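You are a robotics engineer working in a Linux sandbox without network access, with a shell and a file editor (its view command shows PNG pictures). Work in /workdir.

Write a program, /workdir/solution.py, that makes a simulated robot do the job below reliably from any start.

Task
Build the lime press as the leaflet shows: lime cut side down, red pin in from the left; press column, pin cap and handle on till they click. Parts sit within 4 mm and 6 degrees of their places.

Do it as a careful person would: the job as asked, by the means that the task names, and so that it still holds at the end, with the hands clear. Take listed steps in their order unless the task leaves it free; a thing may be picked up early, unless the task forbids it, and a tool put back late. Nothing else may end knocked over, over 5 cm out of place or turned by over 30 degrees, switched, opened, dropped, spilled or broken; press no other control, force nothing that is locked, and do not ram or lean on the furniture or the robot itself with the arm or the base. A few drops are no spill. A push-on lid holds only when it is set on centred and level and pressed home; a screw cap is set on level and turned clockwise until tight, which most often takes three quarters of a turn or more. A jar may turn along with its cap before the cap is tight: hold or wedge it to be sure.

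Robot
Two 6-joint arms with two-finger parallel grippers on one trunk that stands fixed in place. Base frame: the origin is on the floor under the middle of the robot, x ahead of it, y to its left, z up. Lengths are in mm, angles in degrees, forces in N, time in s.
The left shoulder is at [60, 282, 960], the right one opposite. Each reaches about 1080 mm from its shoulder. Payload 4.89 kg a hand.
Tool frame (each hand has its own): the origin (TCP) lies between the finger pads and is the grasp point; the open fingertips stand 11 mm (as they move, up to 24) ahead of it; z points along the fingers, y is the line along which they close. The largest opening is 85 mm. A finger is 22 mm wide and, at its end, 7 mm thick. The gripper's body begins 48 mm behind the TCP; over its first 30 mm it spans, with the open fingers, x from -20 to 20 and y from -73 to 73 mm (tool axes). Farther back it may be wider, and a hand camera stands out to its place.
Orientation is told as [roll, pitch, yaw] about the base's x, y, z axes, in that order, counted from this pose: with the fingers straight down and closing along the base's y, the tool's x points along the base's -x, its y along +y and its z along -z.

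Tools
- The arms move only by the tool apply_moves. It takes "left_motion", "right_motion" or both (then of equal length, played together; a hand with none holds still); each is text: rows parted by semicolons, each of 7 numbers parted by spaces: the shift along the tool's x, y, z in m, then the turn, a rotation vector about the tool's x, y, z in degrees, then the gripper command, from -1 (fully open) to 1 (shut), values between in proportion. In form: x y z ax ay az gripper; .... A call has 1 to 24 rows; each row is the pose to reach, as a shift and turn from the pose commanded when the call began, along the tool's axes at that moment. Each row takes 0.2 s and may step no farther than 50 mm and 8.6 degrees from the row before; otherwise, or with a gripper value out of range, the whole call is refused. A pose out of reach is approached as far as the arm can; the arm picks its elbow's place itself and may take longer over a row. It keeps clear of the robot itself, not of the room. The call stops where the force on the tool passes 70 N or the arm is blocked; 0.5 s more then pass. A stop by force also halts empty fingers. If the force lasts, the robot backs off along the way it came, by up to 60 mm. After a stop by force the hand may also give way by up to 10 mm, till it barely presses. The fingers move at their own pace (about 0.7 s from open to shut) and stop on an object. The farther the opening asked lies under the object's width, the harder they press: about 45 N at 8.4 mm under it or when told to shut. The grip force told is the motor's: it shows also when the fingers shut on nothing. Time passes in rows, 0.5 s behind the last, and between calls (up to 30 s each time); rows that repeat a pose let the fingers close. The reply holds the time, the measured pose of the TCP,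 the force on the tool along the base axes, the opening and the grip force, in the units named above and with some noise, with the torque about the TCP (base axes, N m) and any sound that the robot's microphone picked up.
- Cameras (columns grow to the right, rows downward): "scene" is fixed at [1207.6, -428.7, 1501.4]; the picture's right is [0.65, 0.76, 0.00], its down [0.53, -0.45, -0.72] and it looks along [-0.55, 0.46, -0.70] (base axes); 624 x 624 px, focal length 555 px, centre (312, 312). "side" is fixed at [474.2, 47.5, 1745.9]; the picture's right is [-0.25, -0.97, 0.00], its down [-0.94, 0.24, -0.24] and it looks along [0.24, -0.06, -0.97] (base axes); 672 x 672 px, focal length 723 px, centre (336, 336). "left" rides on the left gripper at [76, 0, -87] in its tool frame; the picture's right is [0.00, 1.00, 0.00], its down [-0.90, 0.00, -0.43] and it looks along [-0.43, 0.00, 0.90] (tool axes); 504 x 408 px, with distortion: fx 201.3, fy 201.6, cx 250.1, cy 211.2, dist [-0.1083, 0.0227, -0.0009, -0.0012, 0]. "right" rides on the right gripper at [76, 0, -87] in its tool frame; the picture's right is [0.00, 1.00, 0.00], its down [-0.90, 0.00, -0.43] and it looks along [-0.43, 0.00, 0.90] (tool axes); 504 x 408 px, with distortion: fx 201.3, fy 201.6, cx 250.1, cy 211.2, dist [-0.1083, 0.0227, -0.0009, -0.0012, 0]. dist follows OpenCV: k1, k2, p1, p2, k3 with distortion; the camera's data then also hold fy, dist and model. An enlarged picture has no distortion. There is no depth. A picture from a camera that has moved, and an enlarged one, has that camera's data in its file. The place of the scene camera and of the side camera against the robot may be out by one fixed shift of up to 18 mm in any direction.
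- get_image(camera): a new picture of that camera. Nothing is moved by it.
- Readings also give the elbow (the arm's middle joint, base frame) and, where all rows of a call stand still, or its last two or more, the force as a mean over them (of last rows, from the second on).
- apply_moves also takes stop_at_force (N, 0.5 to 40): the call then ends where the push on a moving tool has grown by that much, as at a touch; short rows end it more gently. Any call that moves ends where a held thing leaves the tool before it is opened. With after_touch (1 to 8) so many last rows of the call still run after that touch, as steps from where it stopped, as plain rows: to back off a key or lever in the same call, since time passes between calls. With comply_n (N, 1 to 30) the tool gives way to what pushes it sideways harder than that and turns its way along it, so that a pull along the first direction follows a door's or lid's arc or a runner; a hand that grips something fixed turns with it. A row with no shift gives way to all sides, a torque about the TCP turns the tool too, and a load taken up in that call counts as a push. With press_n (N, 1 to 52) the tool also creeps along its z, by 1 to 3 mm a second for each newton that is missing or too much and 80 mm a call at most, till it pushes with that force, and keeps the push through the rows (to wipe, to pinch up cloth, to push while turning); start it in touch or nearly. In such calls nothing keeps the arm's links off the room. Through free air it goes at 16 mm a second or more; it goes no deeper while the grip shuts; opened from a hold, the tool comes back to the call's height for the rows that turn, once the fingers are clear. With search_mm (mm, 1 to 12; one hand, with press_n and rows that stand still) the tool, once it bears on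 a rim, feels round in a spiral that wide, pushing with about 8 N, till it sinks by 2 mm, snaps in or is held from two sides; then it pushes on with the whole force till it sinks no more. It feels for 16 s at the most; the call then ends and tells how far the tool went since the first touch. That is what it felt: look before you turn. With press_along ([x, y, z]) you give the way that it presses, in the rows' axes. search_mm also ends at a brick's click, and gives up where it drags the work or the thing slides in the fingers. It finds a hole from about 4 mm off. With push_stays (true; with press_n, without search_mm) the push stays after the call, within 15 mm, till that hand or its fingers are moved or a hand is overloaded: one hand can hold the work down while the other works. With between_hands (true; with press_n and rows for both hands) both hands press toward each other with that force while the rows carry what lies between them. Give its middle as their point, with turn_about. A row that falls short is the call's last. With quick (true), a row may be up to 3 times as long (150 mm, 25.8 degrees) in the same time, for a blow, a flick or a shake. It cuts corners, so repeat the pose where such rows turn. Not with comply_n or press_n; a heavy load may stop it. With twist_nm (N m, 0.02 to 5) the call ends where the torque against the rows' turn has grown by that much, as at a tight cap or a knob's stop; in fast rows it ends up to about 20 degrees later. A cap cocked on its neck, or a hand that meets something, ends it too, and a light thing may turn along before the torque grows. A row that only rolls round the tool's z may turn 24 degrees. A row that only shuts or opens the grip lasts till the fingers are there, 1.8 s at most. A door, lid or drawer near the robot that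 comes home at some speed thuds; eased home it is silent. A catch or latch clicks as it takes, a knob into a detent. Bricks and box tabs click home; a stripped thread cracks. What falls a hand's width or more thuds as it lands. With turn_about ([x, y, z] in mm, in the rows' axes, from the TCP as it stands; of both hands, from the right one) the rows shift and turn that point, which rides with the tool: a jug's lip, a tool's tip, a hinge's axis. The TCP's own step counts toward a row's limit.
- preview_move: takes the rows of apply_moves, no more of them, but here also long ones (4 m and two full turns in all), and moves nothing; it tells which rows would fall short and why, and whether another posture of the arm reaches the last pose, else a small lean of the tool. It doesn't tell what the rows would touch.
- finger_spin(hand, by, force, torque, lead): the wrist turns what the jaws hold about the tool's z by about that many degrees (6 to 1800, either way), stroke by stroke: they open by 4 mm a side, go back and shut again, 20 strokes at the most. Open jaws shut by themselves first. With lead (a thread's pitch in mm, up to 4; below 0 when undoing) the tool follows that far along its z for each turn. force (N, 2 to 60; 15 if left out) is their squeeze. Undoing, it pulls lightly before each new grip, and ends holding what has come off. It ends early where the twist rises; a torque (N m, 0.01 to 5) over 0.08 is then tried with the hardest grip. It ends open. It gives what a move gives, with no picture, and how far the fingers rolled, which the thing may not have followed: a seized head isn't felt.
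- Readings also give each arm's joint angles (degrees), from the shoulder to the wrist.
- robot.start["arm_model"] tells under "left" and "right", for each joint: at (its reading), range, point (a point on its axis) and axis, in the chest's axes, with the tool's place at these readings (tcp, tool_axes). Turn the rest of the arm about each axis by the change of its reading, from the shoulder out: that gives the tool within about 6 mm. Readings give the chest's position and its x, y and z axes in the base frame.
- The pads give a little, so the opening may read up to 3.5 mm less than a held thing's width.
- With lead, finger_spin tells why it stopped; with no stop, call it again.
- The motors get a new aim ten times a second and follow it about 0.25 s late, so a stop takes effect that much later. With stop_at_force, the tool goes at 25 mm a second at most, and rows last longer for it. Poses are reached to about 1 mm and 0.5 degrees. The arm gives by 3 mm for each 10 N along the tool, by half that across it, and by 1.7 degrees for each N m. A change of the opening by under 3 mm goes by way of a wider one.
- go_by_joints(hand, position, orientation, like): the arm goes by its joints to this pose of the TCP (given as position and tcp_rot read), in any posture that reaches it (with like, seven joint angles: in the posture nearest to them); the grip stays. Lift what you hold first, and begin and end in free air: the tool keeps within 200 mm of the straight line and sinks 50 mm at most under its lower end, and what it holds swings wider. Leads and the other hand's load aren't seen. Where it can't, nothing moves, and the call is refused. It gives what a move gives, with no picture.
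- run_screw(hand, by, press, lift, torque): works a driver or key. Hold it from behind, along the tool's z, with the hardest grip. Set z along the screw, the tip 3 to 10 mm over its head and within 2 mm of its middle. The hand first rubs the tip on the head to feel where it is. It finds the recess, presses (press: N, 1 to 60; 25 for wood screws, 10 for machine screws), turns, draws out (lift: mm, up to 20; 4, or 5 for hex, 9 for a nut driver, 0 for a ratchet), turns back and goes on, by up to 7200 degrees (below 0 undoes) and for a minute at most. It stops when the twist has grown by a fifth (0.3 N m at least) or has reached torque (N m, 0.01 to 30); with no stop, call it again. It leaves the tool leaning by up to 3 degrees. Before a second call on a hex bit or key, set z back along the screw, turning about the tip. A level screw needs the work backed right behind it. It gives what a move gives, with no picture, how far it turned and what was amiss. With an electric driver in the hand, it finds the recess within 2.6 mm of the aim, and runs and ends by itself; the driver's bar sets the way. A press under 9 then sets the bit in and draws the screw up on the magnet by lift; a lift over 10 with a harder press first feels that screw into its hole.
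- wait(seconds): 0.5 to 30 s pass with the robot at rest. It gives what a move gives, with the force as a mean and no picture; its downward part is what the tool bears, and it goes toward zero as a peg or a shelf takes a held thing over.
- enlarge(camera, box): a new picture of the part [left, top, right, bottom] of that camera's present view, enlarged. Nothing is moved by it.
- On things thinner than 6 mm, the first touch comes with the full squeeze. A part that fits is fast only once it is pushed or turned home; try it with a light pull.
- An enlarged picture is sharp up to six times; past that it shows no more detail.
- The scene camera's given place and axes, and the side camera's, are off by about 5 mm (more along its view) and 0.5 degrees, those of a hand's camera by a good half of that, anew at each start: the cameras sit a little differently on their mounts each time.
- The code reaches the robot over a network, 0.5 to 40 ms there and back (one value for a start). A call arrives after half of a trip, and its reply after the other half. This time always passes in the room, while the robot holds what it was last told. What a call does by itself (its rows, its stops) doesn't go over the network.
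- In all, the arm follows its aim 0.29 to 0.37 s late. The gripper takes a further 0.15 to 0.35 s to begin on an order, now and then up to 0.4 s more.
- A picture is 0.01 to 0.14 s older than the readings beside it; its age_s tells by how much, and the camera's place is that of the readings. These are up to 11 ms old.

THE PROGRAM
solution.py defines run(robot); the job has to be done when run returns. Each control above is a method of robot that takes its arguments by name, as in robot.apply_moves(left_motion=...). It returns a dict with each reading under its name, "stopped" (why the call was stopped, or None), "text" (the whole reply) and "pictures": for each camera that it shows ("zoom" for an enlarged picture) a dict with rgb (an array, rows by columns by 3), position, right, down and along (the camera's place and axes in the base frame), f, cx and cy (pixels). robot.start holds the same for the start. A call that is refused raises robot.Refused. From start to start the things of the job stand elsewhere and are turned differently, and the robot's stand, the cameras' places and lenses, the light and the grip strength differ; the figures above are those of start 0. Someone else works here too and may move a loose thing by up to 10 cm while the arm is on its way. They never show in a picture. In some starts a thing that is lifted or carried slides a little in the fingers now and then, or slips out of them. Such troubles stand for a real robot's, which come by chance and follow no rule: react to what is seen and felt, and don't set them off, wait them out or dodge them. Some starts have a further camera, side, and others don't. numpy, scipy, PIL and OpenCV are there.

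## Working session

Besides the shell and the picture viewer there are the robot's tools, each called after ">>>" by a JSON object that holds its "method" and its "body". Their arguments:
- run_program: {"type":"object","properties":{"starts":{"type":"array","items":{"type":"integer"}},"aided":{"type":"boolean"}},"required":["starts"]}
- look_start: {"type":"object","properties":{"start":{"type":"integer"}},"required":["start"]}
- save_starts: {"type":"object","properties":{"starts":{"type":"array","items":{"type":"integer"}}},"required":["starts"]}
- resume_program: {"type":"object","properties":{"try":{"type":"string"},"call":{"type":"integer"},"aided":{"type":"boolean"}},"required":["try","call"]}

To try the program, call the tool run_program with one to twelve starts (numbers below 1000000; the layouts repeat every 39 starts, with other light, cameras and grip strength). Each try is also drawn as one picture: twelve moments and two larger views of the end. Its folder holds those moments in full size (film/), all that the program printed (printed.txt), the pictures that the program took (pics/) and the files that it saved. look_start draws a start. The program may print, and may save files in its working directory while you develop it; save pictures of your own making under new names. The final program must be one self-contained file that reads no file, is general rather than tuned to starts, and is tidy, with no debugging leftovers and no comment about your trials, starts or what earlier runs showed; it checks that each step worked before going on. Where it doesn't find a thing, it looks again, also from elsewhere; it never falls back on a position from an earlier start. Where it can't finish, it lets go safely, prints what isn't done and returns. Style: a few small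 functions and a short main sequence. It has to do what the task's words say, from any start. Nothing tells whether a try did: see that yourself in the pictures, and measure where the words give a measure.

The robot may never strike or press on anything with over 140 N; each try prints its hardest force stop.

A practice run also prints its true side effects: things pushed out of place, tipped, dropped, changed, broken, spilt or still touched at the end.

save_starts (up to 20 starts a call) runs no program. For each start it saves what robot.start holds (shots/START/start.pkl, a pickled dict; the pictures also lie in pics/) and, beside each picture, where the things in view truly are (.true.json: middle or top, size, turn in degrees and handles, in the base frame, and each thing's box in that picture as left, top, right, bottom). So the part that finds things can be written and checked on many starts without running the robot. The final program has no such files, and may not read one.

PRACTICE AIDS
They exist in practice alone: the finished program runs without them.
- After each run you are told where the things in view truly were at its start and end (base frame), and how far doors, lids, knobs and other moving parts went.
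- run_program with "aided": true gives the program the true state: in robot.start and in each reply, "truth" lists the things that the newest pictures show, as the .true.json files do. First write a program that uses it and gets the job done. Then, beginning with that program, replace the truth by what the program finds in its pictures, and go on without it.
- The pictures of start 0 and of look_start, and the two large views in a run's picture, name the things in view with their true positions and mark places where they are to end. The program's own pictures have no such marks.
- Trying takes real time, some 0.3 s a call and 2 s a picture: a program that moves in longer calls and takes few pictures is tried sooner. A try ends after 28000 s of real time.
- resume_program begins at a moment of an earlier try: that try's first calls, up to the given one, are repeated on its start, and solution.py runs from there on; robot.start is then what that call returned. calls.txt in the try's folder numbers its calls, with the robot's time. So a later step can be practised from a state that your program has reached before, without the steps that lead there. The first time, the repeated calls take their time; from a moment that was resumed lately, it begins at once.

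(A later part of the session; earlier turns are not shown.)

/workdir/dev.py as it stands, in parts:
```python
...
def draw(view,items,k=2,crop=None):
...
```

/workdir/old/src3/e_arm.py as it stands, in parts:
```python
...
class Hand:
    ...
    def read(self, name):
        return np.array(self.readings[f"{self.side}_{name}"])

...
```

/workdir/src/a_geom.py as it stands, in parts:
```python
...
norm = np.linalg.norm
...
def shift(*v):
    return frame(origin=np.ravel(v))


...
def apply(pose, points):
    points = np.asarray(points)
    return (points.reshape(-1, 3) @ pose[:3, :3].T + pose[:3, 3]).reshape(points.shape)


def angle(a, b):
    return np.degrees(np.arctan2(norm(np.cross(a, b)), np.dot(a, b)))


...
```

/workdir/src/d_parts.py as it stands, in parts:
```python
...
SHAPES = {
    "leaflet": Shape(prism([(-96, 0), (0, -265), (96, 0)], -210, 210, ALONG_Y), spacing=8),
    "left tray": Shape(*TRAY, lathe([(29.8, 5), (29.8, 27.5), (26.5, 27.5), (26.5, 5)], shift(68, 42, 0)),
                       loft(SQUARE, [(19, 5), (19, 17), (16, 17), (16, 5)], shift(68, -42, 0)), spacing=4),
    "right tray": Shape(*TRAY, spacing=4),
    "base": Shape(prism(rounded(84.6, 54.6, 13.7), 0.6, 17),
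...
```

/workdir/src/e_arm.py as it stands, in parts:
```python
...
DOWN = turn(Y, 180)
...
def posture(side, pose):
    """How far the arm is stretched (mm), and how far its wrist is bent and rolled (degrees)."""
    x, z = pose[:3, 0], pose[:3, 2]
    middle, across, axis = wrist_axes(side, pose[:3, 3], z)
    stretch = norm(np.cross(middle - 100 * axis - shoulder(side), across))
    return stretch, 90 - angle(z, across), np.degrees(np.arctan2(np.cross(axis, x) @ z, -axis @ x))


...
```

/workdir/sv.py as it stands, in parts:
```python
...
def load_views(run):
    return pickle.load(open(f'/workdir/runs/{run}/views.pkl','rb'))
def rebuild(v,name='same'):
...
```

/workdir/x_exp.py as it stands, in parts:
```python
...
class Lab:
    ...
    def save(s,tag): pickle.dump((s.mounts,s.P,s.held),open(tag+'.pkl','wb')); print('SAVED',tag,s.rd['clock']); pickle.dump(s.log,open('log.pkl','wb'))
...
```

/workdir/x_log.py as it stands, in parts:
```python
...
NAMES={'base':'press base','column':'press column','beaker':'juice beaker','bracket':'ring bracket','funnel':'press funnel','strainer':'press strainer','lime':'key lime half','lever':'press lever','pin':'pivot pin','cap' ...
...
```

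```bash
cd /workdir && cat > /tmp/t.py <<'E'
from sv import *
import glob
for run in sorted(glob.glob('runs/04[1]_*')+glob.glob('runs/03[3478]_*')):
    try: V=load_views(run[5:])
    except Exception: continue
    for i,v in enumerate(V):
        n=v['name']
        if n and n==v['load'] and NAMES[n] in v['truth']:
            t=v['truth'][NAMES[n]]; p=v['things'][n]; hp=v['hands'][v['side']][0]
            d=hp[:3,:3].T@(np.array(t['centre'])-apply(p,SHAPES[n].middle))
            tilt=t['tilt']-(90 if n in('lever','pin','cap','handle') else 0)
            if n=='lime' or (norm(d)>2.8 or abs(tilt)>3): print(run[5:],i,'t%.0f'%v['clock'],n,'true-expected (tool axes)',d.round(1),'tilt',t['tilt'],'exp tilt',round(angle(p[:3,2],Z)), 'lean',round(angle(hp[:3,2],-Z)))
E
PYTHONPATH=.:$PYTHONPATH python3 /tmp/t.py
```

```text
033_start1 63 t362 lime true-expected (tool axes) [ 0.2 -0.5  2.1] tilt 2 exp tilt 2 lean 2
033_start10 59 t311 lime true-expected (tool axes) [-0.4  0.4  0.6] tilt 1 exp tilt 2 lean 11
033_start12 59 t305 lime true-expected (tool axes) [-0.8  0.5  0.9] tilt 1 exp tilt 2 lean 12
033_start2 31 t145 beaker true-expected (tool axes) [ 1.5  0.1 -2.9] tilt 2 exp tilt 0 lean 20
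033_start2 59 t315 lime true-expected (tool axes) [ 0.  -0.2  1.7] tilt 1 exp tilt 2 lean 1
033_start21 73 t345 lime true-expected (tool axes) [-1.4  0.1  2.4] tilt 1 exp tilt 2 lean 2
033_start21 87 t437 pin true-expected (tool axes) [ 0.9 -0.2  1.5] tilt 95 exp tilt 0 lean 28
033_start21 94 t499 cap true-expected (tool axes) [ 2.  -0.1  0. ] tilt 94 exp tilt 0 lean 28
033_start27 38 t176 bracket true-expected (tool axes) [1.9 1.6 4.7] tilt 10 exp tilt 0 lean 30
033_start38 59 t317 lime true-expected (tool axes) [0.3 0.4 3.5] tilt 2 exp tilt 2 lean 2
033_start4 52 t272 strainer true-expected (tool axes) [ 1.9  0.3 -3. ] tilt 3 exp tilt 1 lean 11
033_start4 59 t307 lime true-expected (tool axes) [0.1 0.5 3.7] tilt 2 exp tilt 2 lean 12
033_start4 80 t417 cap true-expected (tool axes) [ 1.2  0.3 -2.6] tilt 93 exp tilt 15 lean 31
033_start5 59 t314 lime true-expected (tool axes) [-0.7 -0.1  2.1] tilt 1 exp tilt 1 lean 11
033_start8 38 t187 bracket true-expected (tool axes) [-0.5 -0.1  4. ] tilt 4 exp tilt 0 lean 30
033_start8 59 t318 lime true-expected (tool axes) [ 0.9 -0.   1.4] tilt 1 exp tilt 2 lean 2
033_start8 69 t368 lever true-expected (tool axes) [-0.2  0.4  1.3] tilt 101 exp tilt 0 lean 10
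034_start10 45 t299 funnel true-expected (tool axes) [ 5.  -0.3  5.6] tilt 1 exp tilt 1 lean 20
034_start10 59 t402 lime true-expected (tool axes) [-0.5 -0.2  1. ] tilt 1 exp tilt 1 lean 11
034_start12 63 t418 lime true-expected (tool axes) [-1.3 -0.4  0.9] tilt 2 exp tilt 2 lean 2
034_start27 63 t380 lime true-expected (tool axes) [0.4 0.1 1.1] tilt 3 exp tilt 2 lean 21
034_start30 102 t449 bracket true-expected (tool axes) [ 1.3 -0.  -3.3] tilt 3 exp tilt 0 lean 0
034_start30 123 t648 lime true-expected (tool axes) [-0.3 -0.1  1.9] tilt 2 exp tilt 2 lean 2
034_start8 54 t281 bracket true-expected (tool axes) [0.1 0.1 3.8] tilt 4 exp tilt 0 lean 20
037_start11 91 t482 lime true-expected (tool axes) [0.  0.  1.8] tilt 1 exp tilt 1 lean 9
037_start13 70 t413 lime true-expected (tool axes) [-0.5  0.5  2.9] tilt 2 exp tilt 2 lean 2
037_start15 53 t349 lime true-expected (tool axes) [-0.7  0.   1.3] tilt 2 exp tilt 2 lean 2
037_start7 70 t449 lime true-expected (tool axes) [ 0.8 -0.5  1.8] tilt 1 exp tilt 1 lean 9
038_start0 90 t592 lime true-expected (tool axes) [0.5 0.1 2. ] tilt 1 exp tilt 1 lean 1
038_start11 38 t213 beaker true-expected (tool axes) [ 4.  -0.3  2.4] tilt 0 exp tilt 0 lean 20
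038_start11 120 t846 lime true-expected (tool axes) [ 0.2 -0.4  0.8] tilt 4 exp tilt 2 lean 22
038_start11 128 t887 lever true-expected (tool axes) [ 0.5 -0.5 -2.8] tilt 87 exp tilt 0 lean 10
038_start18 115 t778 lime true-expected (tool axes) [-0.2  0.4  1.7] tilt 2 exp tilt 1 lean 11
038_start2 51 t226 column true-expected (tool axes) [ 6.8 -0.1 22.6] tilt 0 exp tilt 0 lean 10
038_start2 114 t692 lime true-expected (tool axes) [-0.3 -0.5  1.1] tilt 1 exp tilt 2 lean 2
038_start21 30 t150 column true-expected (tool axes) [-0.8 -0.1 11.8] tilt 0 exp tilt 0 lean 0
038_start21 110 t774 lime true-expected (tool axes) [-0.4  0.   1.6] tilt 2 exp tilt 2 lean 2
038_start6 58 t387 beaker true-expected (tool axes) [1.8 0.1 8.3] tilt 1 exp tilt 0 lean 20
041_start10 140 t966 lime true-expected (tool axes) [-0.1  0.1  1.3] tilt 2 exp tilt 2 lean 12
041_start12 70 t416 lime true-expected (tool axes) [-0.7 -0.3  0. ] tilt 2 exp tilt 2 lean 2
041_start19 54 t346 funnel true-expected (tool axes) [1.1 0.1 3. ] tilt 7 exp tilt 0 lean 60
041_start19 70 t448 lime true-expected (tool axes) [0.1 0.2 2.4] tilt 3 exp tilt 2 lean 22
041_start27 80 t412 lime true-expected (tool axes) [ 0.9 -0.   1.8] tilt 3 exp tilt 2 lean 22
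041_start3 103 t693 lime true-expected (tool axes) [0.4 0.3 0.6] tilt 2 exp tilt 2 lean 31
041_start30 70 t467 lime true-expected (tool axes) [-0.1  0.   1.7] tilt 3 exp tilt 2 lean 3
041_start31 70 t468 lime true-expected (tool axes) [ 0.1 -0.6  1.6] tilt 2 exp tilt 2 lean 2
041_start33 95 t624 lime true-expected (tool axes) [-0.9 -0.  -4.2] tilt 2 exp tilt 2 lean 2
041_start33 98 t652 lime true-expected (tool axes) [ 0.3 -0.3 -2.8] tilt 2 exp tilt 2 lean 2
041_start33 128 t887 lime true-expected (tool axes) [-1.4  0.8  3.6] tilt 15 exp tilt 2 lean 11
041_start33 158 t1115 lime true-expected (tool axes) [-1.9  0.3  4.5] tilt 15 exp tilt 2 lean 11
041_start4 66 t337 funnel true-expected (tool axes) [ 1.9  0.1 -2.4] tilt 1 exp tilt 0 lean 20
041_start4 74 t392 strainer true-expected (tool axes) [ 1.8 -0.3 -3. ] tilt 3 exp tilt 1 lean 10
041_start4 82 t440 lime true-expected (tool axes) [ 0.6 -0.4  1.9] tilt 2 exp tilt 2 lean 12
041_start4 98 t530 pin true-expected (tool axes) [ 1.6 -0.1  1.4] tilt 94 exp tilt 15 lean 31
041_start5 41 t240 bracket true-expected (tool axes) [ 1.6 -0.1  3.7] tilt 4 exp tilt 0 lean 20
041_start5 65 t403 lime true-expected (tool axes) [-0.1 -0.1  2.5] tilt 2 exp tilt 2 lean 12
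041_start8 65 t390 lime true-expected (tool axes) [ 0.4 -0.2  0.8] tilt 3 exp tilt 2 lean 2
041_start8 76 t458 lever true-expected (tool axes) [-0.   0.5  7.6] tilt 106 exp tilt 0 lean 10
```

```bash
cd /workdir && for s in 5 4 8; do echo "=== $s"; grep -v "vs truth" runs/041_start$s/log.txt | sed -n '/plan lever/,$p' | grep -v "plan\|confirm\| at [lr]\|shut" | cut -c1-190 | head -48; done
```

```text
=== 5
 422   seen column [-1.1  0.5  1.1  0.  -0.   0. ] [0.47 0.57]
 426   seen lever [ 0.5 -0.9  1.3 -0.3 -1.1 -0.9] [0.39 0.39]
 443   held lever [ 0.9  0.1  0.  -0.   0.   0. ] [ 1.3  0.1  2.6 -0.3  4.2  0.2] [0.40 0.46]
 451    feel r [-0.3  0.4 -0.8] F [-1.6, -0.5, -0.3] gap 11.8 stopped in row 19 (right hand): the force on the tool change  #219
 453    press 2 r [-0.5  0.5 -1. ] F [-2.3, -0.5, 1.6] gap 11.8   #220
 460   seen lever [ 0.7 -0.2  1.  -0.9 -1.8 -0.1] [0.40 0.42]
 472   seen column [ 1.1 -0.9 -1.1  0.   0.   0. ] [0.57 0.55]
 478   seen pin [-0.  -0.3 -0.5  0.7 -0.  -1.9] [0.69 0.70]
 493   held pin [ 0.9  1.  -0.1  0.   0.   0. ] [ 0.1  0.6  0.  -0.   3.8 -0. ] [0.52 0.55]
 498    feel l [-0.3 42.5  0.4] F [-0.6, 0.8, -1.0] gap 21.7 stopped in row 5 (left hand): the force on the tool changed   #246
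 502    press 4 l [-0.3 39.9  1.7] F [-0.4, 3.5, 2.8] gap 21.7   #247
 514    ! heard: pop #248
 514    ! stopped in row 5 (left hand): it sank and bears again, or is held from two sides; the commanded pose is now the measured one #248
 514    search l [ -3.7 -15.3   2.4] F [-2.5, 1.7, 1.3] gap 21.7 stopped in row 5 (left hand): it sank and bears again, or is ['the left tool went since the first touch: [1.8, -18.6, 3.7]', 
 516    press 2 l [ -3.8 -14.9   2.6] F [-2.6, 2.0, 1.0] gap 21.7   #249
add part: the pin did not go home
 526    down l [-1.7  0.8  0.5  0.   0.2  0. ] F [0.1, 0.3, 1.1] gap 21.7 stopped in row 9 (left hand): the force on the tool changed   #253
 541 lean [ 0.6  1.6 -0. ]
 547    touching r [ 6.6  0.  10.1  0.   0.2  0.1] F [-0.4, -0.2, 1.0] gap 14.1 stopped in row 6 (right hand): the force on the tool changed  #263
 551    secured r F [2.2, -0.7, 23.2] gap 14.1   #266
 602 find pin [(0.4, 0.64)]
 602 studied pin [752.4 157.2 755.6] up [-0.  0.  1.] 0.49
 679 find pin [(0.49, 0.64)]
 679 studied pin [752.3 157.5 755.6] up [-0. -0.  1.] 0.5
 710   seen column [-0.6  1.7 -0.4 -0.1 -0.   0.5] [0.58 0.53]
 715   seen pin [ 0.9 -0.8 -0.4  0.8  0.   0.3] [0.67 0.69]
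 730   held pin [-0.5  1.1  0.   0.  -0.   0. ] [-0.2  0.5 -0.7 -0.1 -4.6 -0.1] [0.65 0.49]
 744    feel l [-0.  -0.1 -0.1] F [0.9, 1.9, 0.0] gap 21.6 stopped in row 8 (left hand): the force on the tool changed   #336
 746    press 2 l [-0.2 -0.1 -0.1] F [0.6, 3.1, -0.8] gap 21.6   #337
 753   seen pin [ 0.1  0.8 -0.3 -0.5  0.2 -0.2] [0.76 0.74]
 766   seen column [-1.5  1.3  1.4 -0.   0.  -0. ] [0.46 0.44]
 771   seen cap [ 2.1  1.8  0.4 -0.1  0.  -8.7] [0.59 0.61]
 787   held cap [-0.9  0.4  0.1 -0.  -0.  -0. ] [-0.3  0.1 -0.6  0.2 -0.2  0.4] [0.65 0.63]
 797    touching l [-13.4  -0.    7.9   0.5  -0.4  -0. ] F [0.1, 1.5, 0.2] gap 0.0 stopped in row 5 (left hand): the force on the tool changed   #364
 800    feel r [ 0.1 -0.1  0. ] F [-0.7, -0.5, -0.9] gap 21.3 stopped in row 12 (right hand): the force on the tool change  #365
 803    press 8 r [-0.1 -0.6  0.7] F [2.4, -6.4, 0.3] gap 21.3   #367
 806    press 14 r [0.2 0.4 0.5] F [3.0, -13.5, 0.1] gap 21.3  ['heard: snap'] #369
 810    press 10 r [0.2 0.5 0.4] F [2.9, -8.5, -0.5] gap 21.3   #371
 813    press 2 r [-0.3  0.5  0.3] F [0.2, -2.7, 0.2] gap 21.3   #373
 833   seen lever [-0.9  0.8 -0.5  0.   0.4  1.1] [0.57 0.48]
 838   seen handle [ 0.6  0.3  0.9  0.   0.5 -1. ] [0.48 0.51]
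 854   held handle [-0.   0.1 -0.  -0.   0.   0. ] [-0.2  0.1  0.2 -0.   0.7  0.1] [0.53 0.52]
 862    feel r [-23.3  -0.8  -1. ] F [-1.0, -0.9, -0.7] gap 23.3 stopped in row 5 (right hand): the force on the tool changed  #400
 865    press 4 r [-23.1  -0.5  -0.4] F [-3.6, -1.4, -0.9] gap 23.3   #401
 874    ! stopped in row 5 (right hand): it sank and bears again, or is held from two sides; the commanded pose is now the measured one #402
 874    search r [ 1.4 -0.1 -3.8] F [0.0, -0.8, -0.5] gap 23.3 stopped in row 5 (right hand): it sank and bears again, or i ['the right tool went since the first touch: [23.6, 7.0, -1.7]', '
 876    press 2 r [ 1.3 -0.1 -3.8] F [-0.7, -0.7, 0.1] gap 23.3   #403
The press is built.
=== 4
 459   seen column [ 1.3  0.2 -0.9 -0.   0.   0.1] [0.47 0.56]
 463   seen lever [ 1.9 -0.  -1.6 -0.2 -0.  -0.1] [0.39 0.49]
 481   held lever [ 0.5  0.1 -0.1 -0.   0.  -0. ] [ 1.9  0.2  4.1  0.1  4.2 -0.2] [0.42 0.45]
 487    feel r [ 0.2  0.7 -0.1] F [-1.6, -0.7, 2.5] gap 12.1   #248
 489    press 2 r [-0.   0.4 -0.2] F [-3.0, 2.2, 1.4] gap 12.1   #249
 497   seen lever [-0.1 -0.2 -0.2  0.6 -1.2  0.1] [0.46 0.40]
 509   seen column [-1.1 -0.2  1.2  0.   0.   0.1] [0.42 0.62]
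 514   seen pin [-0.2 -0.3  0.   0.4 -0.  -0.3] [0.69 0.71]
 530   held pin [-0.1 -1.  -0.1 -0.   0.  -0. ] [-0.3 -0.4 -0.8 -0.1  4.  -0.2] [0.56 0.57]
 533    feel l [-0.3 41.3  0. ] F [-0.4, 0.8, -0.8] gap 21.9 stopped in row 6 (left hand): the force on the tool changed   #274
 538    press 4 l [-0.7 40.   0.8] F [-0.8, 1.3, 1.7] gap 21.9   #275
 548    ! heard: pop #276
 548    ! stopped in row 5 (left hand): it sank and bears again, or is held from two sides; the commanded pose is now the measured one #276
 548    search l [ -2.5 -16.2   1.8] F [-0.5, 1.8, -0.1] gap 21.9 stopped in row 5 (left hand): it sank and bears again, or is ['the left tool went since the first touch: [-2.3, -17.6, 3.8]'
 549    press 2 l [ -2.4 -15.7   1.9] F [-0.4, 1.4, 0.1] gap 21.9   #277
add part: the pin did not go home
 560    down l [-2.1 -0.3  0.2  0.1 -0.3  0.1] F [-1.1, 0.5, 0.7] gap 21.9 stopped in row 9 (left hand): the force on the tool changed   #281
 575 lean [-0.2 -0.2 -0. ]
 581    touching r [ 5.4  0.1  9.9 -0.1 -0.   0. ] F [0.9, 0.2, 1.1] gap 14.3 stopped in row 5 (right hand): the force on the tool changed  #291
 585    secured r F [-3.4, -2.1, 24.7] gap 14.9   #294
 637 find pin [(0.4, 0.64)]
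 637 studied pin [802.1 108.4 755.4] up [-0. -0.  1.] 0.49
 713 find pin [(0.5, 0.66)]
 713 studied pin [801.8 108.5 755.8] up [ 0. -0.  1.] 0.53
 744   seen column [-0.1  0.6 -0.  -0.   0.  -0.1] [0.48 0.68]
 749   seen pin [-0.3 -0.2  0.4  0.8  0.   0.2] [0.65 0.68]
 764   held pin [-0.6 -0.6 -0.1 -0.  -0.  -0. ] [-0.3 -0.3 -0.7 -0.1  0.  -0.1] [0.66 0.62]
 774    feel l [ 0.  -0.3 -0.3] F [-0.2, 0.8, -0.7] gap 21.9 stopped in row 8 (left hand): the force on the tool changed   #360
 775    press 2 l [ 0.2 -0.4 -0.4] F [-2.1, 2.4, 0.1] gap 21.9   #361
 782   seen pin [-0.3  0.7 -0.1  0.  14.7  0.3] [0.70 0.65]
 795   seen column [ 1.2  0.2 -1.   0.  -0.  -0.1] [0.46 0.45]
 800   seen cap [ 0.5  1.8 -0.6 -0.1  0.  -0. ] [0.65 0.70]
 816   held cap [-0.5 -0.1  0.  -0.  -0.  -0. ] [-0.1 -0.2 -0.2 -0.1  0.2 -0.1] [0.68 0.68]
 826    touching l [-14.    0.3   7.1  -0.1  -0.1   0.2] F [-0.8, 0.7, 0.3] gap 0.1 stopped in row 6 (left hand): the force on the tool changed   #388
 829    feel r [-0.4  0.6  0. ] F [-0.2, -0.8, -0.2] gap 21.7 stopped in row 12 (right hand): the force on the tool change  #389
 832    press 8 r [-0.1 -0.4 -0.2] F [-0.4, -5.8, 0.2] gap 21.7   #391
 836    press 14 r [ 0.3  0.8 -0.4] F [-2.5, -13.4, -1.5] gap 21.7  ['heard: snap'] #393
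 839    press 10 r [ 0.2  1.  -0.5] F [-0.3, -8.4, -0.9] gap 21.7   #395
 842    press 2 r [-0.1  1.1 -0.4] F [1.5, -2.5, -1.8] gap 21.7   #397
 862   seen lever [-0.4  0.7  0.3 -0.  -0.4 -0.7] [0.50 0.56]
 868   seen handle [-0.   0.3 -0.4 -0.   0.4  0.3] [0.50 0.54]
 885   held handle [ 0.4  0.   0.  -0.   0.  -0. ] [-0.1  0.   0.6 -0.   0.3 -0. ] [0.51 0.51]
 891    feel r [1.4 0.1 0.2] F [-1.2, -0.6, -0.8] gap 23.6  ['heard: snap'] #420
 893    press 2 r [1.4 0.3 0.2] F [-2.4, -1.2, -0.9] gap 23.6   #421
The press is built.
clock 908 cpu 160
=== 8
 409   seen column [ 1.1  0.9 -0.7 -0.   0.  -0.1] [0.49 0.52]
 414   seen lever [ 9.9 -0.4 -0.4 -1.3 -0.2 -0.4] [0.38 0.49]
 431   held lever [ 0.   0.1 -0.1 -0.   0.1 -0.2] [-0.   0.2 -0.4 -0.4  0.4 -0.3] [0.46 0.51]
 436    feel r [ 0.   0.7 21.3] F [-0.5, 0.6, 1.4] gap 12.2 stopped in row 6 (right hand): the force on the tool changed  #214
 439    press 4 r [ 0.2  0.8 21.2] F [-1.9, -0.5, 3.3] gap 12.2   #215
 442    ! stopped in row 5 (right hand): it sank and bears again, or is held from two sides; the commanded pose is now the measured one #216
 442    search r [-0.7  0.6 15.4] F [-0.8, -0.2, 0.8] gap 12.2 stopped in row 5 (right hand): it sank and bears again, or i ['the right tool went since the first touch: [-1.1, -0.2, -5.7]'] 
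 444    press 8 r [-0.7  0.9 15.3] F [-1.6, -1.6, 6.5] gap 12.2   #217
 447    press 2 r [-0.7  0.8 15.4] F [0.2, -0.4, -0.5] gap 12.2   #218
add part: the lever did not go home
 455   seen column [-0.1  0.2 -0.1  0.   0.  -0.1] [0.51 0.53]
 458   held lever [-0.2 -1.5 -0.1  0.   0.  -0.1] [  0.4   0.4   2.   -0.  -16.    0.1] [0.22 0.54]
add part: the lever cannot be brought to its place as it is held
 468    down r [-0.7 -0.   0.3 -0.2  0.2  0.1] F [0.6, 0.5, 0.6] gap 12.2 stopped in row 9 (right hand): the force on the tool changed  #231
 520 find lever [(0.46, 0.77)]
 520 studied lever [ 800.5 -173.5  758.8] up [0. 0. 1.] 0.49
 600 find lever [(0.54, 0.75)]
 600 studied lever [ 800.8 -173.6  759.3] up [0. 0. 1.] 0.48
 637   seen column [ 0.1  0.   0.2  0.   0.  -0. ] [0.50 0.52]
 643   seen lever [ 0.8 -0.6 -0.8 -1.1  0.  -0.2] [0.37 0.52]
 658   held lever [ 0.1  0.2  0.   0.  -0.1 -0.1] [ 0.7  0.3  3.5 -0.2  0.6 -0.2] [0.47 0.54]
 666    feel r [ 0.3  0.7 20.7] F [-0.5, -0.3, 0.4] gap 11.9 stopped in row 7 (right hand): the force on the tool changed  #299
 669    press 4 r [ 0.4  0.8 20.7] F [-0.2, -0.8, 3.9] gap 11.9   #300
 676    ! stopped in row 5 (right hand): it sank and bears again, or is held from two sides; the commanded pose is now the measured one #301
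 676    search r [-3.3 -0.6 -2.3] F [1.0, 1.1, 0.0] gap 11.9 stopped in row 5 (right hand): it sank and bears again, or i ['the right tool went since the first touch: [-1.6, -1.0, -19.4]'] #
 678    press 2 r [-3.4 -0.5 -2.2] F [0.7, -0.7, 1.3] gap 11.9   #302
 685   seen lever [ 2.2  0.4  2.8 -0.6 -7.4  0.2] [0.41 0.43]
 697   seen column [-1.9 -0.5  1.   0.  -0.1  0.2] [0.49 0.65]
 702   seen pin [-1.1 -1.1  1.6  0.7  0.  -3.5] [0.60 0.70]
 718   held pin [-1.  -1.1  0.  -0.   0.  -0. ] [-0.3 -0.7 -0.3  0.  -3.8  0.1] [0.61 0.57]
 723    feel l [-0.2 31.  -0.4] F [0.3, 1.0, -0.3] gap 21.6 stopped in row 12 (left hand): the force on the tool changed  #327
 727    press 8 l [-0.2 30.7 -0.1] F [1.8, 8.2, 0.6] gap 21.6   #328
 731    press 2 l [-0.1 30.8 -0.1] F [-0.9, 0.5, -0.3] gap 21.6   #329
add part: the pin did not go home
 740   seen column [ 0.  -0.1 -0.1 -0.   0.   0. ] [0.55 0.72]
 742   held pin [-0.5 -0.1  0.  -0.   0.  -0. ] [-0.2 -0.2 -0.2 -0.2  0.5 -0.5] [0.69 0.79]
 753    feel l [-0.6 -1.2 -0.2] F [1.6, 1.4, -0.9] gap 21.6   #342
 755    press 2 l [-0.5 -1.2 -0.1] F [-0.3, 0.6, -0.6] gap 21.6   #343
 762   seen pin [ 0.4  1.  -0.7  0.3 15.   0.4] [0.72 0.72]
 775   seen column [ 1.5  1.  -0.8 -0.   0.  -0.3] [0.45 0.43]
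 780   seen cap [ 0.6  0.7  0.1 -0.  -0.  -2. ] [0.57 0.64]
 796   held cap [ 0.4 -0.  -0.1  0.   0.   0. ] [ 0.1 -0.   0.1  0.  -0.1  0.1] [0.64 0.64]
 806    touching l [-14.    0.2   9.   -0.   -0.1   0.1] F [0.1, 0.5, -0.3] gap 0.0 stopped in row 5 (left hand): the force on the tool changed   #370
 809    feel r [ 0.3 -1.  -0. ] F [-0.9, -0.7, -0.1] gap 21.5 stopped in row 12 (right hand): the force on the tool change  #371
 812    press 8 r [ 0.5 -1.6  0.1] F [-2.3, -6.6, -0.6] gap 21.5   #373
 816    press 14 r [ 0.1 -0.6  0.2] F [-6.7, -14.1, -0.9] gap 21.5  ['heard: snap'] #375
 819    press 10 r [ 0.2 -0.2  0. ] F [-5.5, -8.1, 1.5] gap 21.5   #377
 822    press 2 r [ 0.  -0.2  0.1] F [-1.3, -2.6, 0.0] gap 21.5   #379
```

```bash
cd /workdir && cat > /tmp/t.py <<'E'
import glob,re,collections
N=collections.Counter(); ev=collections.defaultdict(list)
for f in sorted(glob.glob('runs/03[3-8]_*/log.txt')+glob.glob('runs/04*/log.txt')):
    L=open(f).read().split('\n')
    for i,l in enumerate(L):
        m=re.match(r'\s*(\d+)\s+held (\w+) \[(.*?)\] \[(.*?)\] \[(.*?)\]',l)
        if not m: continue
        seq=[]
        for x in L[i+1:i+30]:
            k=re.match(r'\s*\d+\s+(feel|search|press \d+) [lr] \[(.*?)\]',x)
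            if k: seq.append(k[1].replace('press ','p')[:3]+'('+','.join(k[2].split())+')')
            elif 'heard: pop' in x and '!' in x: seq.append('POP')
            elif x.startswith('add part'): seq.append('FAIL'); break
            elif '!' in x: continue
            elif 'touching' in x: continue
            else: break
        if not seq or not seq[0].startswith('fee'): continue
        N[m[2]]+=1
        if any(s.startswith(('sea','p4','POP','FAIL')) for s in seq) or (m[2] in('funnel','strainer','pin','lever','bracket') and any(s.startswith('p8') for s in seq)):
            ev[m[2]].append(f[5:-8].replace('start','')+' '+' '.join(s for s in seq if not s.startswith(('p2(','p10('))))
for n in N:
    print(n,N[n]); 
    for e in ev[n]: print('    ',e[:170])
E
python3 /tmp/t.py
```

```text
column 42
     034_10 fee(1.,0.2,9.) p4(0.9,0.1,0.6) p8(0.7,0.2,-0.3)
     037_7 fee(0.5,-0.9,10.) p4(0.8,-0.4,0.7) p8(0.4,-0.4,0.)
     038_11 fee(0.,-0.4,10.) p4(0.2,0.1,1.2) p8(-0.2,-0.3,-0.)
     038_15 fee(0.7,0.,9.6) p4(0.2,0.1,6.4) p8(0.2,0.7,-0.5)
     038_6 fee(0.8,0.4,9.) p4(0.7,0.1,0.4) p8(0.4,0.3,-0.6)
     041_10 fee(0.2,0.2,9.8) p4(0.2,0.2,0.8) p8(0.4,0.8,-0.3)
     041_31 fee(0.,-0.2,9.7) p4(0.3,-0.3,1.) p8(-0.2,0.6,0.2)
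beaker 39
     033_2 fee(-0.5,0.1,4.2) p8(-0.9,0.5,4.1) sea(3.1,0.5,-1.2)
     033_5 fee(-0.8,0.2,5.1) p8(-0.9,0.1,4.7) sea(-1.1,-0.1,1.7)
     033_8 fee(-0.2,-0.1,4.9) p8(-0.8,-0.2,4.1) sea(-2.,-1.1,1.5)
     034_30 fee(-0.5,0.7,4.8) p4(-0.,-0.3,1.3)
     037_7 fee(-0.9,-0.,4.5) p4(-0.4,0.1,4.1) sea(0.5,-0.3,-0.4)
     038_11 fee(0.8,-0.5,3.6) p4(0.6,-0.9,3.8) sea(2.2,1.3,-0.1)
     038_2 fee(0.5,0.3,4.2) p4(0.3,0.4,1.6)
     041_30 fee(0.9,0.8,4.1) p4(0.8,0.1,4.1) sea(-0.5,0.4,1.7)
     041_33 fee(-0.3,0.,4.7) p4(-0.3,0.2,4.6) sea(-1.6,-1.2,1.2)
bracket 38
     033_2 fee(-0.1,0.2,51.4) p8(0.3,0.1,15.9) p8(0.5,0.,1.2)
     033_21 fee(-0.3,-1.1,15.2) p8(-0.4,-0.8,1.4)
     033_3 fee(-0.5,-0.3,61.9) p8(-0.,-0.4,26.3) p8(0.1,-0.5,6.2) p8(0.3,-0.4,0.6)
     033_4 fee(0.1,0.3,47.5) p8(-0.1,0.4,0.5)
     033_5 fee(0.1,0.2,39.8) p8(0.1,0.1,0.3)
     033_8 fee(-0.3,0.2,38.) p8(-0.8,0.5,4.9) p8(-0.5,0.4,0.7)
     034_12 fee(0.1,-0.2,29.8) p8(-0.2,-0.4,0.4)
     034_27 fee(0.7,-0.,64.1) p8(-0.2,0.2,22.6) p8(0.1,0.5,5.) p8(0.2,0.6,1.)
     034_30 fee(0.7,0.4,65.8) p8(0.1,-0.3,31.7) p8(0.,-0.3,11.6) p8(0.3,-0.1,2.4)
     037_13 fee(-0.1,-0.3,53.9) p8(-0.1,-0.2,18.7) p8(-0.2,-0.7,2.5)
     037_15 fee(-0.6,-0.3,62.5) p8(-0.6,0.1,31.1) p8(-0.5,-0.1,13.8) p8(-0.5,-0.2,2.2)
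     037_6 fee(-0.3,0.2,59.2) p8(-0.3,0.1,25.9) p8(-0.3,0.2,8.4) p8(-0.1,0.1,1.8)
     037_7 fee(-0.3,-0.3,57.3) p8(-0.,-0.3,31.) p8(-0.1,-0.5,14.3) p8(-0.1,-0.4,3.5) p8(-0.1,-0.8,0.3)
     038_0 fee(0.5,-0.2,58.1) p8(0.4,0.3,0.7)
     038_2 fee(0.3,-0.4,68.1) p4(-0.6,-0.7,58.4) p8(-0.6,-0.7,24.1) p8(-0.6,-0.6,6.1) p8(-0.4,-0.7,0.7)
     038_21 fee(1.,-0.1,63.5) p8(0.4,-0.5,32.3) p8(0.5,-0.4,16.7) p8(0.5,-0.3,6.6) p8(0.5,-0.4,0.9)
     038_6 fee(-0.4,0.1,19.5) p8(-0.4,-0.3,1.3)
     041_10 fee(0.7,-0.1,44.) p8(0.5,-0.2,14.1) p8(0.4,-0.1,2.1)
     041_12 fee(-0.1,-0.1,33.9) p8(0.,-0.1,0.3)
     041_19 fee(0.8,-0.4,63.) p8(0.4,-0.3,28.4) p8(0.5,-0.6,8.3) p8(0.3,-0.7,0.)
     041_27 fee(0.,0.3,61.1) p8(0.,0.5,9.1) p8(-0.1,0.3,0.5)
     041_30 fee(0.4,0.,62.4) p8(0.5,-0.1,0.3)
     041_31 fee(0.1,0.2,12.4) p8(0.4,0.4,0.3)
     041_33 fee(0.6,-0.,44.5) p8(0.5,0.,-0.1)
     041_5 fee(0.4,-0.,68.1) p4(0.1,0.3,43.6) p8(0.2,0.1,0.2)
     041_8 fee(0.3,-0.1,19.5) p8(0.3,-0.3,1.6)
funnel 33
     033_21 fee(0.6,-0.4,9.2) p8(0.7,0.4,-0.2)
     034_10 fee(-0.1,-0.8,6.9) p8(0.4,-0.6,-1.5)
     038_18 fee(-0.4,-1.2,9.8) p4(0.1,-1.2,0.5)
     038_2 fee(-0.5,0.1,7.5) p8(-0.2,0.1,-0.7)
     038_21 fee(0.6,-0.,9.1) p4(0.5,0.6,-0.2)
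strainer 31
lime 33
     041_33 fee(0.3,0.2,10.4) p4(0.2,0.1,10.3) sea(-0.5,1.7,10.) p4(-0.5,1.6,9.9) FAIL
     041_33 fee(0.9,0.,12.9) p4(1.,0.,12.8) POP sea(1.3,-1.,4.1)
lever 30
     033_1 fee(0.6,1.2,21.3) p8(1.2,1.2,21.3) sea(-0.7,-0.6,-0.7)
     033_12 fee(-0.2,0.8,20.9) p8(0.1,1.,20.8) sea(-0.6,-0.,-0.8)
     033_2 fee(0.3,-0.2,21.1) p8(0.1,0.5,0.4)
     033_21 fee(0.3,0.6,20.9) p8(1.1,0.9,20.) sea(-1.7,-0.4,-7.7)
     033_4 fee(0.5,0.5,20.9) p8(0.3,0.,20.8) sea(-0.2,-1.2,-3.6)
     033_5 fee(0.9,0.8,21.6) p8(0.9,0.7,21.6) sea(-1.,-0.1,0.1)
     033_8 fee(1.,0.4,20.3) p8(1.6,0.8,14.2) p8(1.6,0.9,12.9) FAIL
     034_27 fee(0.4,-0.9,20.9) p4(0.3,0.1,4.7) p8(-0.1,0.1,-1.1)
     034_30 fee(-0.3,0.8,21.6) p4(-0.2,0.8,21.6) sea(-0.9,-0.2,-1.7)
     037_13 fee(0.1,0.1,21.8) p4(-0.2,-0.4,4.4) p8(-0.6,-0.4,-0.3)
     038_11 fee(-0.1,-0.,21.3) p4(0.,-0.,21.2) sea(0.4,-0.8,-0.9)
     038_18 fee(0.7,0.4,21.5) p4(0.8,0.5,21.5) sea(-0.9,0.1,-0.7)
     041_10 fee(1.,0.1,22.2) p4(0.7,0.8,22.1) sea(-0.9,-1.,-0.2)
     041_12 fee(0.7,0.9,21.5) p4(0.7,0.3,21.5) sea(-0.6,-1.,-0.5)
     041_3 fee(-0.1,0.1,21.) p4(0.1,0.1,21.) sea(-0.5,0.1,-2.3)
     041_8 fee(0.,0.7,21.3) p4(0.2,0.8,21.2) sea(-0.7,0.6,15.4) p8(-0.7,0.9,15.3) FAIL
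     041_8 fee(0.3,0.7,20.7) p4(0.4,0.8,20.7) sea(-3.3,-0.6,-2.3)
pin 26
     033_21 fee(-0.5,42.6,-0.) p8(0.6,42.3,-0.1) sea(0.1,-1.2,0.5)
     034_10 fee(-0.3,21.8,-0.4) p8(-0.3,0.5,-0.)
     034_12 fee(-0.4,38.5,-0.6) p4(-0.5,19.8,-0.1) p8(-0.2,-0.8,-0.)
     038_21 fee(0.6,20.2,-0.5) p8(0.5,0.3,-0.4)
     041_12 fee(-0.2,39.,-0.5) p4(-0.1,19.5,-0.8) p8(0.2,0.1,-0.3)
     041_19 fee(-0.2,39.8,-0.5) p4(-0.5,17.,-0.4) p8(-0.1,0.9,-0.4)
     041_27 fee(0.1,16.3,-0.1) p8(0.2,-1.1,-0.3)
     041_3 fee(-0.5,40.7,0.1) p4(-0.2,17.2,0.) p8(-0.4,1.7,0.1)
     041_4 fee(-0.3,41.3,0.) p4(-0.7,40.,0.8) POP sea(-2.5,-16.2,1.8) FAIL
     041_5 fee(-0.3,42.5,0.4) p4(-0.3,39.9,1.7) POP sea(-3.7,-15.3,2.4) FAIL
     041_8 fee(-0.2,31.,-0.4) p8(-0.2,30.7,-0.1) FAIL
cap 23
handle 22
     041_5 fee(-23.3,-0.8,-1.) p4(-23.1,-0.5,-0.4) sea(1.4,-0.1,-3.8)
```

```bash
cd /workdir && cat > /tmp/t.py <<'E'
from sv import *
ims=[]
for run,t,n in (('041_start5',493,'pin'),('041_start5',730,'pin'),('041_start4',530,'pin'),('041_start8',718,'pin'),('041_start8',431,'lever'),('041_start5',443,'lever')):
    V=load_views(run)
    v=min((v for v in V if v['name']==n and v['load']==n),key=lambda v:abs(v['clock']-t)); w=rebuild(v)
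    items=[(SHAPES[n],v['things'][n])]
    ims.append(np.array(draw(w,items,k=1)))
M=np.vstack([np.hstack(ims[:3]),np.hstack(ims[3:])]); Image.fromarray(M).save('v/sv.png')
E
PYTHONPATH=.:$PYTHONPATH python3 /tmp/t.py
```

```text
(no output)
```

View /workdir/v/sv.png

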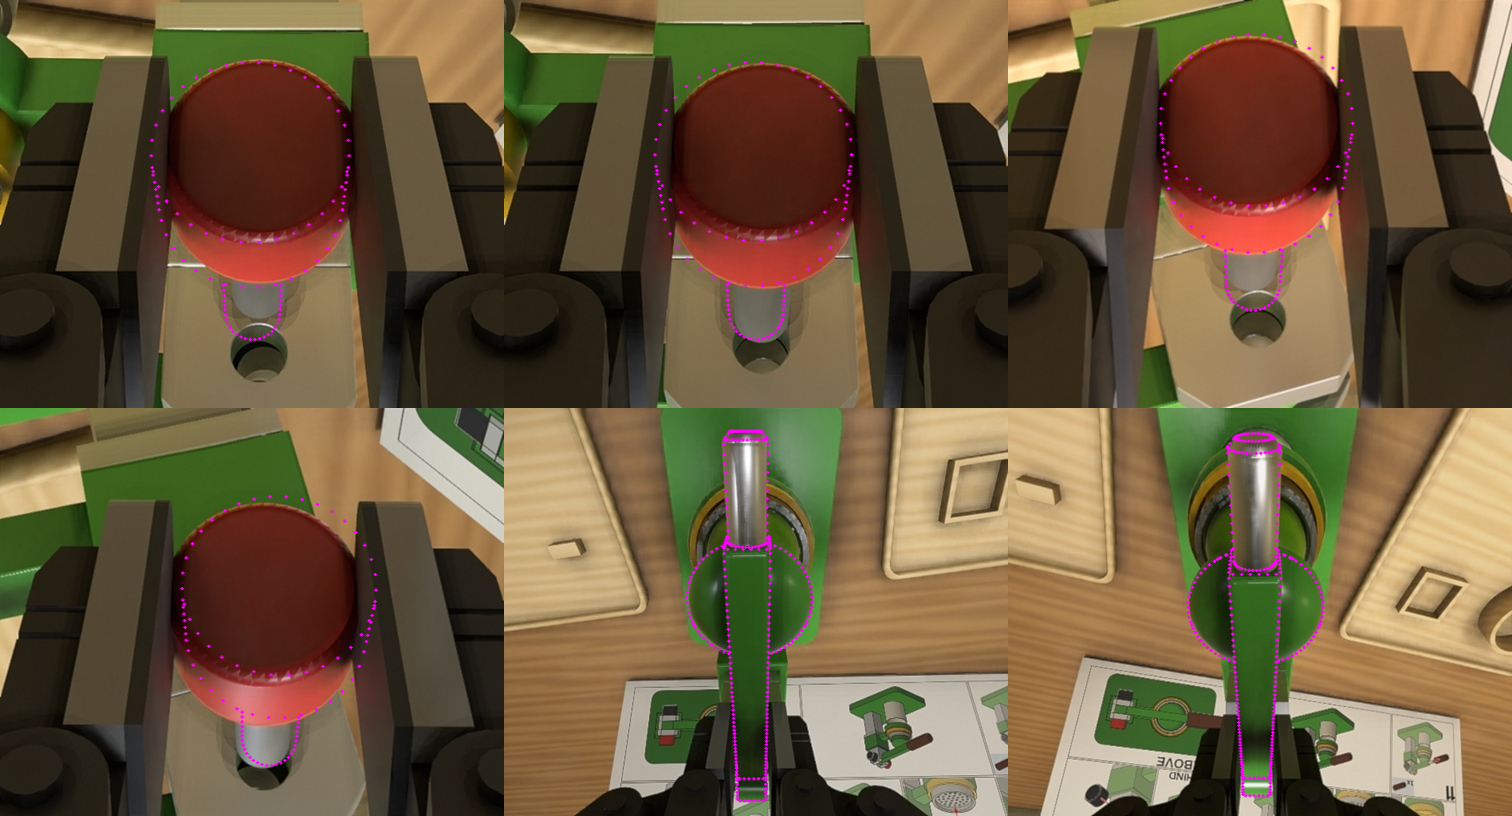

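```bash
cd /workdir && echo == 31; grep -B7 -A3 "out of reach" runs/041_start31/log.txt | grep -v "vs truth" | cut -c1-200; echo == 3;  sed -n '/wall/,/plan column/p' runs/041_start3/log.txt | cut -c1-170; echo == 10; grep -A12 "DROP" runs/041_start10/log.txt | grep "DROP\|now\|studied\|relay\|plan\|down" | cut -c1-200
```

```text
== 31
 181    shut l F [-1.1, 1.1, -0.3] gap 30.1   #80
 188   held column [ 0.2 -0.2  0.3 -0.1 -0.1  0. ] [-0.2 -0.2  0.9 -0.1  0.1 -0.1] [0.41 0.42]
 193    feel l [ 0.  -0.2  9.7] F [0.2, 0.8, -2.4] gap 30.1 stopped in row 6 (left hand): the force on the tool changed   #86
 195    press 4 l [ 0.3 -0.3  1. ] F [-1.1, 1.4, 3.5] gap 30.1   #87
 197    press 8 l [-0.2  0.6  0.2] F [-2.9, 4.2, 2.8] gap 30.1  ['heard: snap'] #88
 198    press 2 l [-0.4  0.6  0.2] F [0.2, 3.3, -4.9] gap 30.1   #89
 202 plan beaker ('right', 2.2, 20)
add part: the left hand did not arrive (out of reach)
 211 plan beaker ('right', 2.2, 20)
 220   seen base [ 0.9  1.5 -0.3  0.  -0.  -0.3] [0.56 0.46]
--
 237    shut r F [0.7, -0.1, 0.4] gap 48.9   #107
 246   held beaker [-0.   0.5  0.1 -0.  -0.   0. ] [-0.   0.4  0.1  0.1 -0.1 -0. ] [0.69 0.69]
 251    feel r [0.3 0.2 0.5] F [-0.1, 0.1, 2.8] gap 48.9   #112
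 252    press 2 r [0.2 0.3 0.5] F [0.3, 0.5, 2.2] gap 48.9   #113
 260   seen beaker [ -0.2  -0.1  -0.   -0.1  -0.3 -14.8] [0.49 0.61]
 260 plan bracket ('left', 2.9, 20)
add part: the left hand did not arrive (out of reach)
 273 plan bracket ('left', 2.9, 20)
 278   seen column [-0.5 -0.1  0.1  0.  -0.  -0. ] [0.42 0.39]
== 3
  75 wall -632.6508966511568
  75 slide 29.9 ('right', 0, array([-20. ,  -2.4]), 0)
  75 relay column left 4 w 30 lean 0 0 to [846.9 345.9 738.9] up [0. 0. 1.]
 116   seen column [ 0.3  0.1  1.5 -0.1  0.1  0.2] [0.51 0.49]
 116      vs truth column [-0.8  0.7  1.5] 0 tilt 0
 116 relay column left 4 w 30 lean 0 0 to [846.9 345.9 738.9] up [0. 0. 1.]
 126   confirm column [-0.1  0.  -0.  -0.   0.   0. ] 0.52
 130    at l [ 0.1  0.  -0.7  0.2 -0.1 -0. ] F [0.2, -0.5, 0.4] gap 43.1   #50
 132    shut l F [0.2, 0.0, -0.1] gap 29.8   #51
 141    down l [ 0.2  0.2 -3.1  0.2  0.   0.2] F [0.4, 0.1, -2.0] gap 29.8 stopped in row 9 (left hand): the force on the tool changed   #54
 187 find column [(0.27, 0.35), (0.07, 0.12)]
 187 studied column [847.2 346.9 813. ] up [0. 0. 1.] 0.45
 266 find column [(0.23, 0.19)]
 266 studied column [847.4 346.8 812.3] up [ 0. -0.  1.] 0.39
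 266      vs truth column [0.4 0.8 0.3] 0 tilt 0
 266 slide 26.0 ('right', 0, array([-80. ,  -2.4]), 0)
 303   seen base [-0.9  0.7 -0.5  0.   0.   0.1] [0.46 0.61]
 303      vs truth base [ 1.3 -0.5 -0.7] 0 tilt 0
 308   confirm base [-0.2  0.1  0.1 -0.  -0.1  0. ] 0.62
 310    in base r [ 0.1  1.  -0.  -0.1  0.   0.3] F [0.3, -0.2, -0.7] gap 0.0   #107
 312    slid r 5 F [2.9, -0.5, 7.1] gap 0.0   #108
 318   seen base [-11.3  -2.2  -4.4   0.5  -0.4  -0.2] [0.60 0.57]
 318      vs truth base [ 1.2 -0.7 -0.6] 1 tilt 0
 318 slide 3.4 ('right', 85, array([-70. ,  -0.3]), -165)
 331   seen base [ 0.  -0.5 -0.4 -0.   0.   0. ] [0.65 0.64]
 331      vs truth base [ 1.3 -0.2 -0.9] 1 tilt 0
 336   confirm base [-0.2 -0.   0.1 -0.   0.  -0. ] 0.79
 337    in base r [ 0.5  1.1 -0.4  0.2  0.1 -0.1] F [0.5, 0.1, -1.1] gap 85.1   #121
 343    slid r 15 F [-2.3, -4.1, 9.8] gap 85.8   #124
 349   seen base [-5.2 -3.1 -3.2 -0.1  0.6  6. ] [0.71 0.62]
 349      vs truth base [ 1.2  0.2 -0.9] 1 tilt 0
face front: the base does not face the robot
 352 slide 1.1 ('right', 85, array([-10. ,   6.8]), -146)
 352 slide 1.1 ('right', 85, array([-10. ,   6.8]), -146)
 360   seen base [ 0.2  0.1  0.  -0.  -0.   0. ] [0.47 0.67]
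 360      vs truth base [ 1.   0.2 -0.9] 1 tilt 0
 367   confirm base [-0.2  0.1  0.2 -0.  -0.1 -0. ] 0.78
 369    in base r [-1.3 -0.3 -0.3  0.1 -0.2  0.1] F [-0.2, 0.6, -0.4] gap 85.3   #142
 385    slid r 40 F [-0.1, -0.8, 0.4] gap 85.5   #151
 392   seen base [-2.6  3.5  0.5  0.4 -0.1 -2. ] [0.68 0.67]
 392      vs truth base [ 0.4 -0.4 -0.6] 0 tilt 0
 392 plan column ('left', 2.4, 10)
== 10
 233    ! DROP at [851.8, 167.6, 835.6] 30.0
 233    ! stopped in row 8 (left hand): the held thing left the tool; the commanded pose is now the measured one #110
 284 studied bracket [812.2 248.3 761.9] up [-0. -0.  1.] 0.62
 364 studied bracket [812.4 248.4 761.9] up [-0. -0.  1.] 0.52
 364 plan bracket ('left', 1.1, 10)
 548    ! DROP at [932.6, -195.3, 817.6] 41.6
 548    ! stopped in row 10 (right hand): the held thing left the tool; the commanded pose is now the measured one #232
 606 studied strainer [ 975.9 -248.8  758. ] up [-0.2 -0.1  1. ] 0.49
 683 studied strainer [ 976.  -249.1  758.4] up [-0.2 -0.1  1. ] 0.48
 683 plan strainer ('right', 0.8, 16)
 732    ! DROP at [971.4, -249.1, 803.9] 42.2
 732    ! stopped in row 4 (right hand): the held thing left the tool; the commanded pose is now the measured one #296
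 789 studied strainer [ 958.6 -249.9  751.8] up [-0.  0.  1.] 0.45
 862 studied strainer [ 958.5 -249.8  752.3] up [-0.  0.  1.] 0.46
 862 plan strainer ('right', 1.1, 10)
1008    ! DROP at [880.4, -69.4, 892.1] 3.0
1008    ! stopped in row 8 (right hand): the held thing left the tool; the commanded pose is now the measured one #413
1064 studied lever [ 911.1 -125.2  758.3] up [0. 0. 1.] 0.49
1143 studied lever [ 911.8 -125.2  758.4] up [-0.  0.  1.] 0.4
1143 plan lever ('right', 2.2, 20)
1381    ! DROP at [738.3, -71.2, 839.4] 14.2
1381    ! stopped in row 10 (right hand): the held thing left the tool; the commanded pose is now the measured one #570
1440 studied handle [ 779.4 -136.6  760. ] up [-0.  0. -1.] 0.54
```

```bash
cd /workdir && grep -n "" runs/041_start31/calls.txt | sed -n '90,98p;118,126p' | cut -c1-420
```

```text
90:90 200.3 s apply_moves
91:91 202.5 s apply_moves
92:92 208.8 s apply_moves
93:93 209.9 s apply_moves
94:94 211.0 s apply_moves
95:95 217.2 s apply_moves
96:96 217.3 s enlarge
97:97 219.7 s apply_moves
98:98 219.8 s enlarge
118:118 260.1 s apply_moves
119:119 260.1 s enlarge
120:120 265.3 s apply_moves
121:121 270.8 s apply_moves
122:122 271.9 s apply_moves
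123:123 273.0 s apply_moves
124:124 275.6 s apply_moves
125:125 275.7 s enlarge
126:126 278.1 s apply_moves
```

```bash
cd /workdir && cat > /tmp/t.py <<'E'
from sv import *
V=load_views('041_start31')
for v in V:
    if 185<v['clock']<280:
        print(round(v['clock']),v['side'],v['name'],{k:(p[:3,3].round().tolist(),np.round(posture(k,p)).tolist(),round(angle(p[:3,2],-Z))) for k,(p,g) in v['hands'].items()})
g=shift(360,285,1100)@DOWN; print(posture('left',g))
E
PYTHONPATH=.:$PYTHONPATH python3 /tmp/t.py
```

```text
188 left column {'left': ([843.0, -80.0, 885.0], [763.0, 8.0, 24.0], 20), 'right': ([361.0, -284.0, 1099.0], [432.0, 0.0, -0.0], 0)}
217 right base {'left': ([358.0, 281.0, 1106.0], [438.0, -0.0, 1.0], 0), 'right': ([780.0, -128.0, 829.0], [592.0, 1.0, 3.0], 20)}
220 right base {'left': ([357.0, 281.0, 1106.0], [438.0, -0.0, 1.0], 0), 'right': ([755.0, -34.0, 828.0], [613.0, -2.0, -5.0], 20)}
224 right beaker {'left': ([358.0, 281.0, 1106.0], [438.0, -0.0, 1.0], 0), 'right': ([999.0, -315.0, 834.0], [761.0, 0.0, 2.0], 20)}
227 right beaker {'left': ([357.0, 281.0, 1106.0], [438.0, -0.0, 1.0], 0), 'right': ([1000.0, -417.0, 836.0], [756.0, 3.0, 8.0], 20)}
231 right beaker {'left': ([357.0, 281.0, 1106.0], [438.0, -0.0, 1.0], 0), 'right': ([995.0, -366.0, 834.0], [752.0, 2.0, 5.0], 20)}
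246 right beaker {'left': ([358.0, 281.0, 1106.0], [438.0, -0.0, 1.0], 0), 'right': ([769.0, -82.0, 815.0], [601.0, -1.0, -2.0], 20)}
258 right beaker {'left': ([357.0, 281.0, 1106.0], [438.0, -0.0, 1.0], 0), 'right': ([758.0, -32.0, 841.0], [617.0, -2.0, -6.0], 20)}
260 right beaker {'left': ([358.0, 281.0, 1106.0], [438.0, -0.0, 1.0], 0), 'right': ([780.0, -131.0, 840.0], [592.0, 1.0, 2.0], 20)}
276 left column {'left': ([843.0, -34.0, 954.0], [752.0, 7.0, 22.0], 20), 'right': ([360.0, -287.0, 1096.0], [427.0, -0.0, 0.0], 0)}
278 left column {'left': ([835.0, -125.0, 954.0], [797.0, 9.0, 27.0], 20), 'right': ([360.0, -287.0, 1096.0], [427.0, -0.0, 0.0], 0)}
(np.float64(431.33479595627495), np.float64(0.0), np.float64(0.1336201594931312))
```

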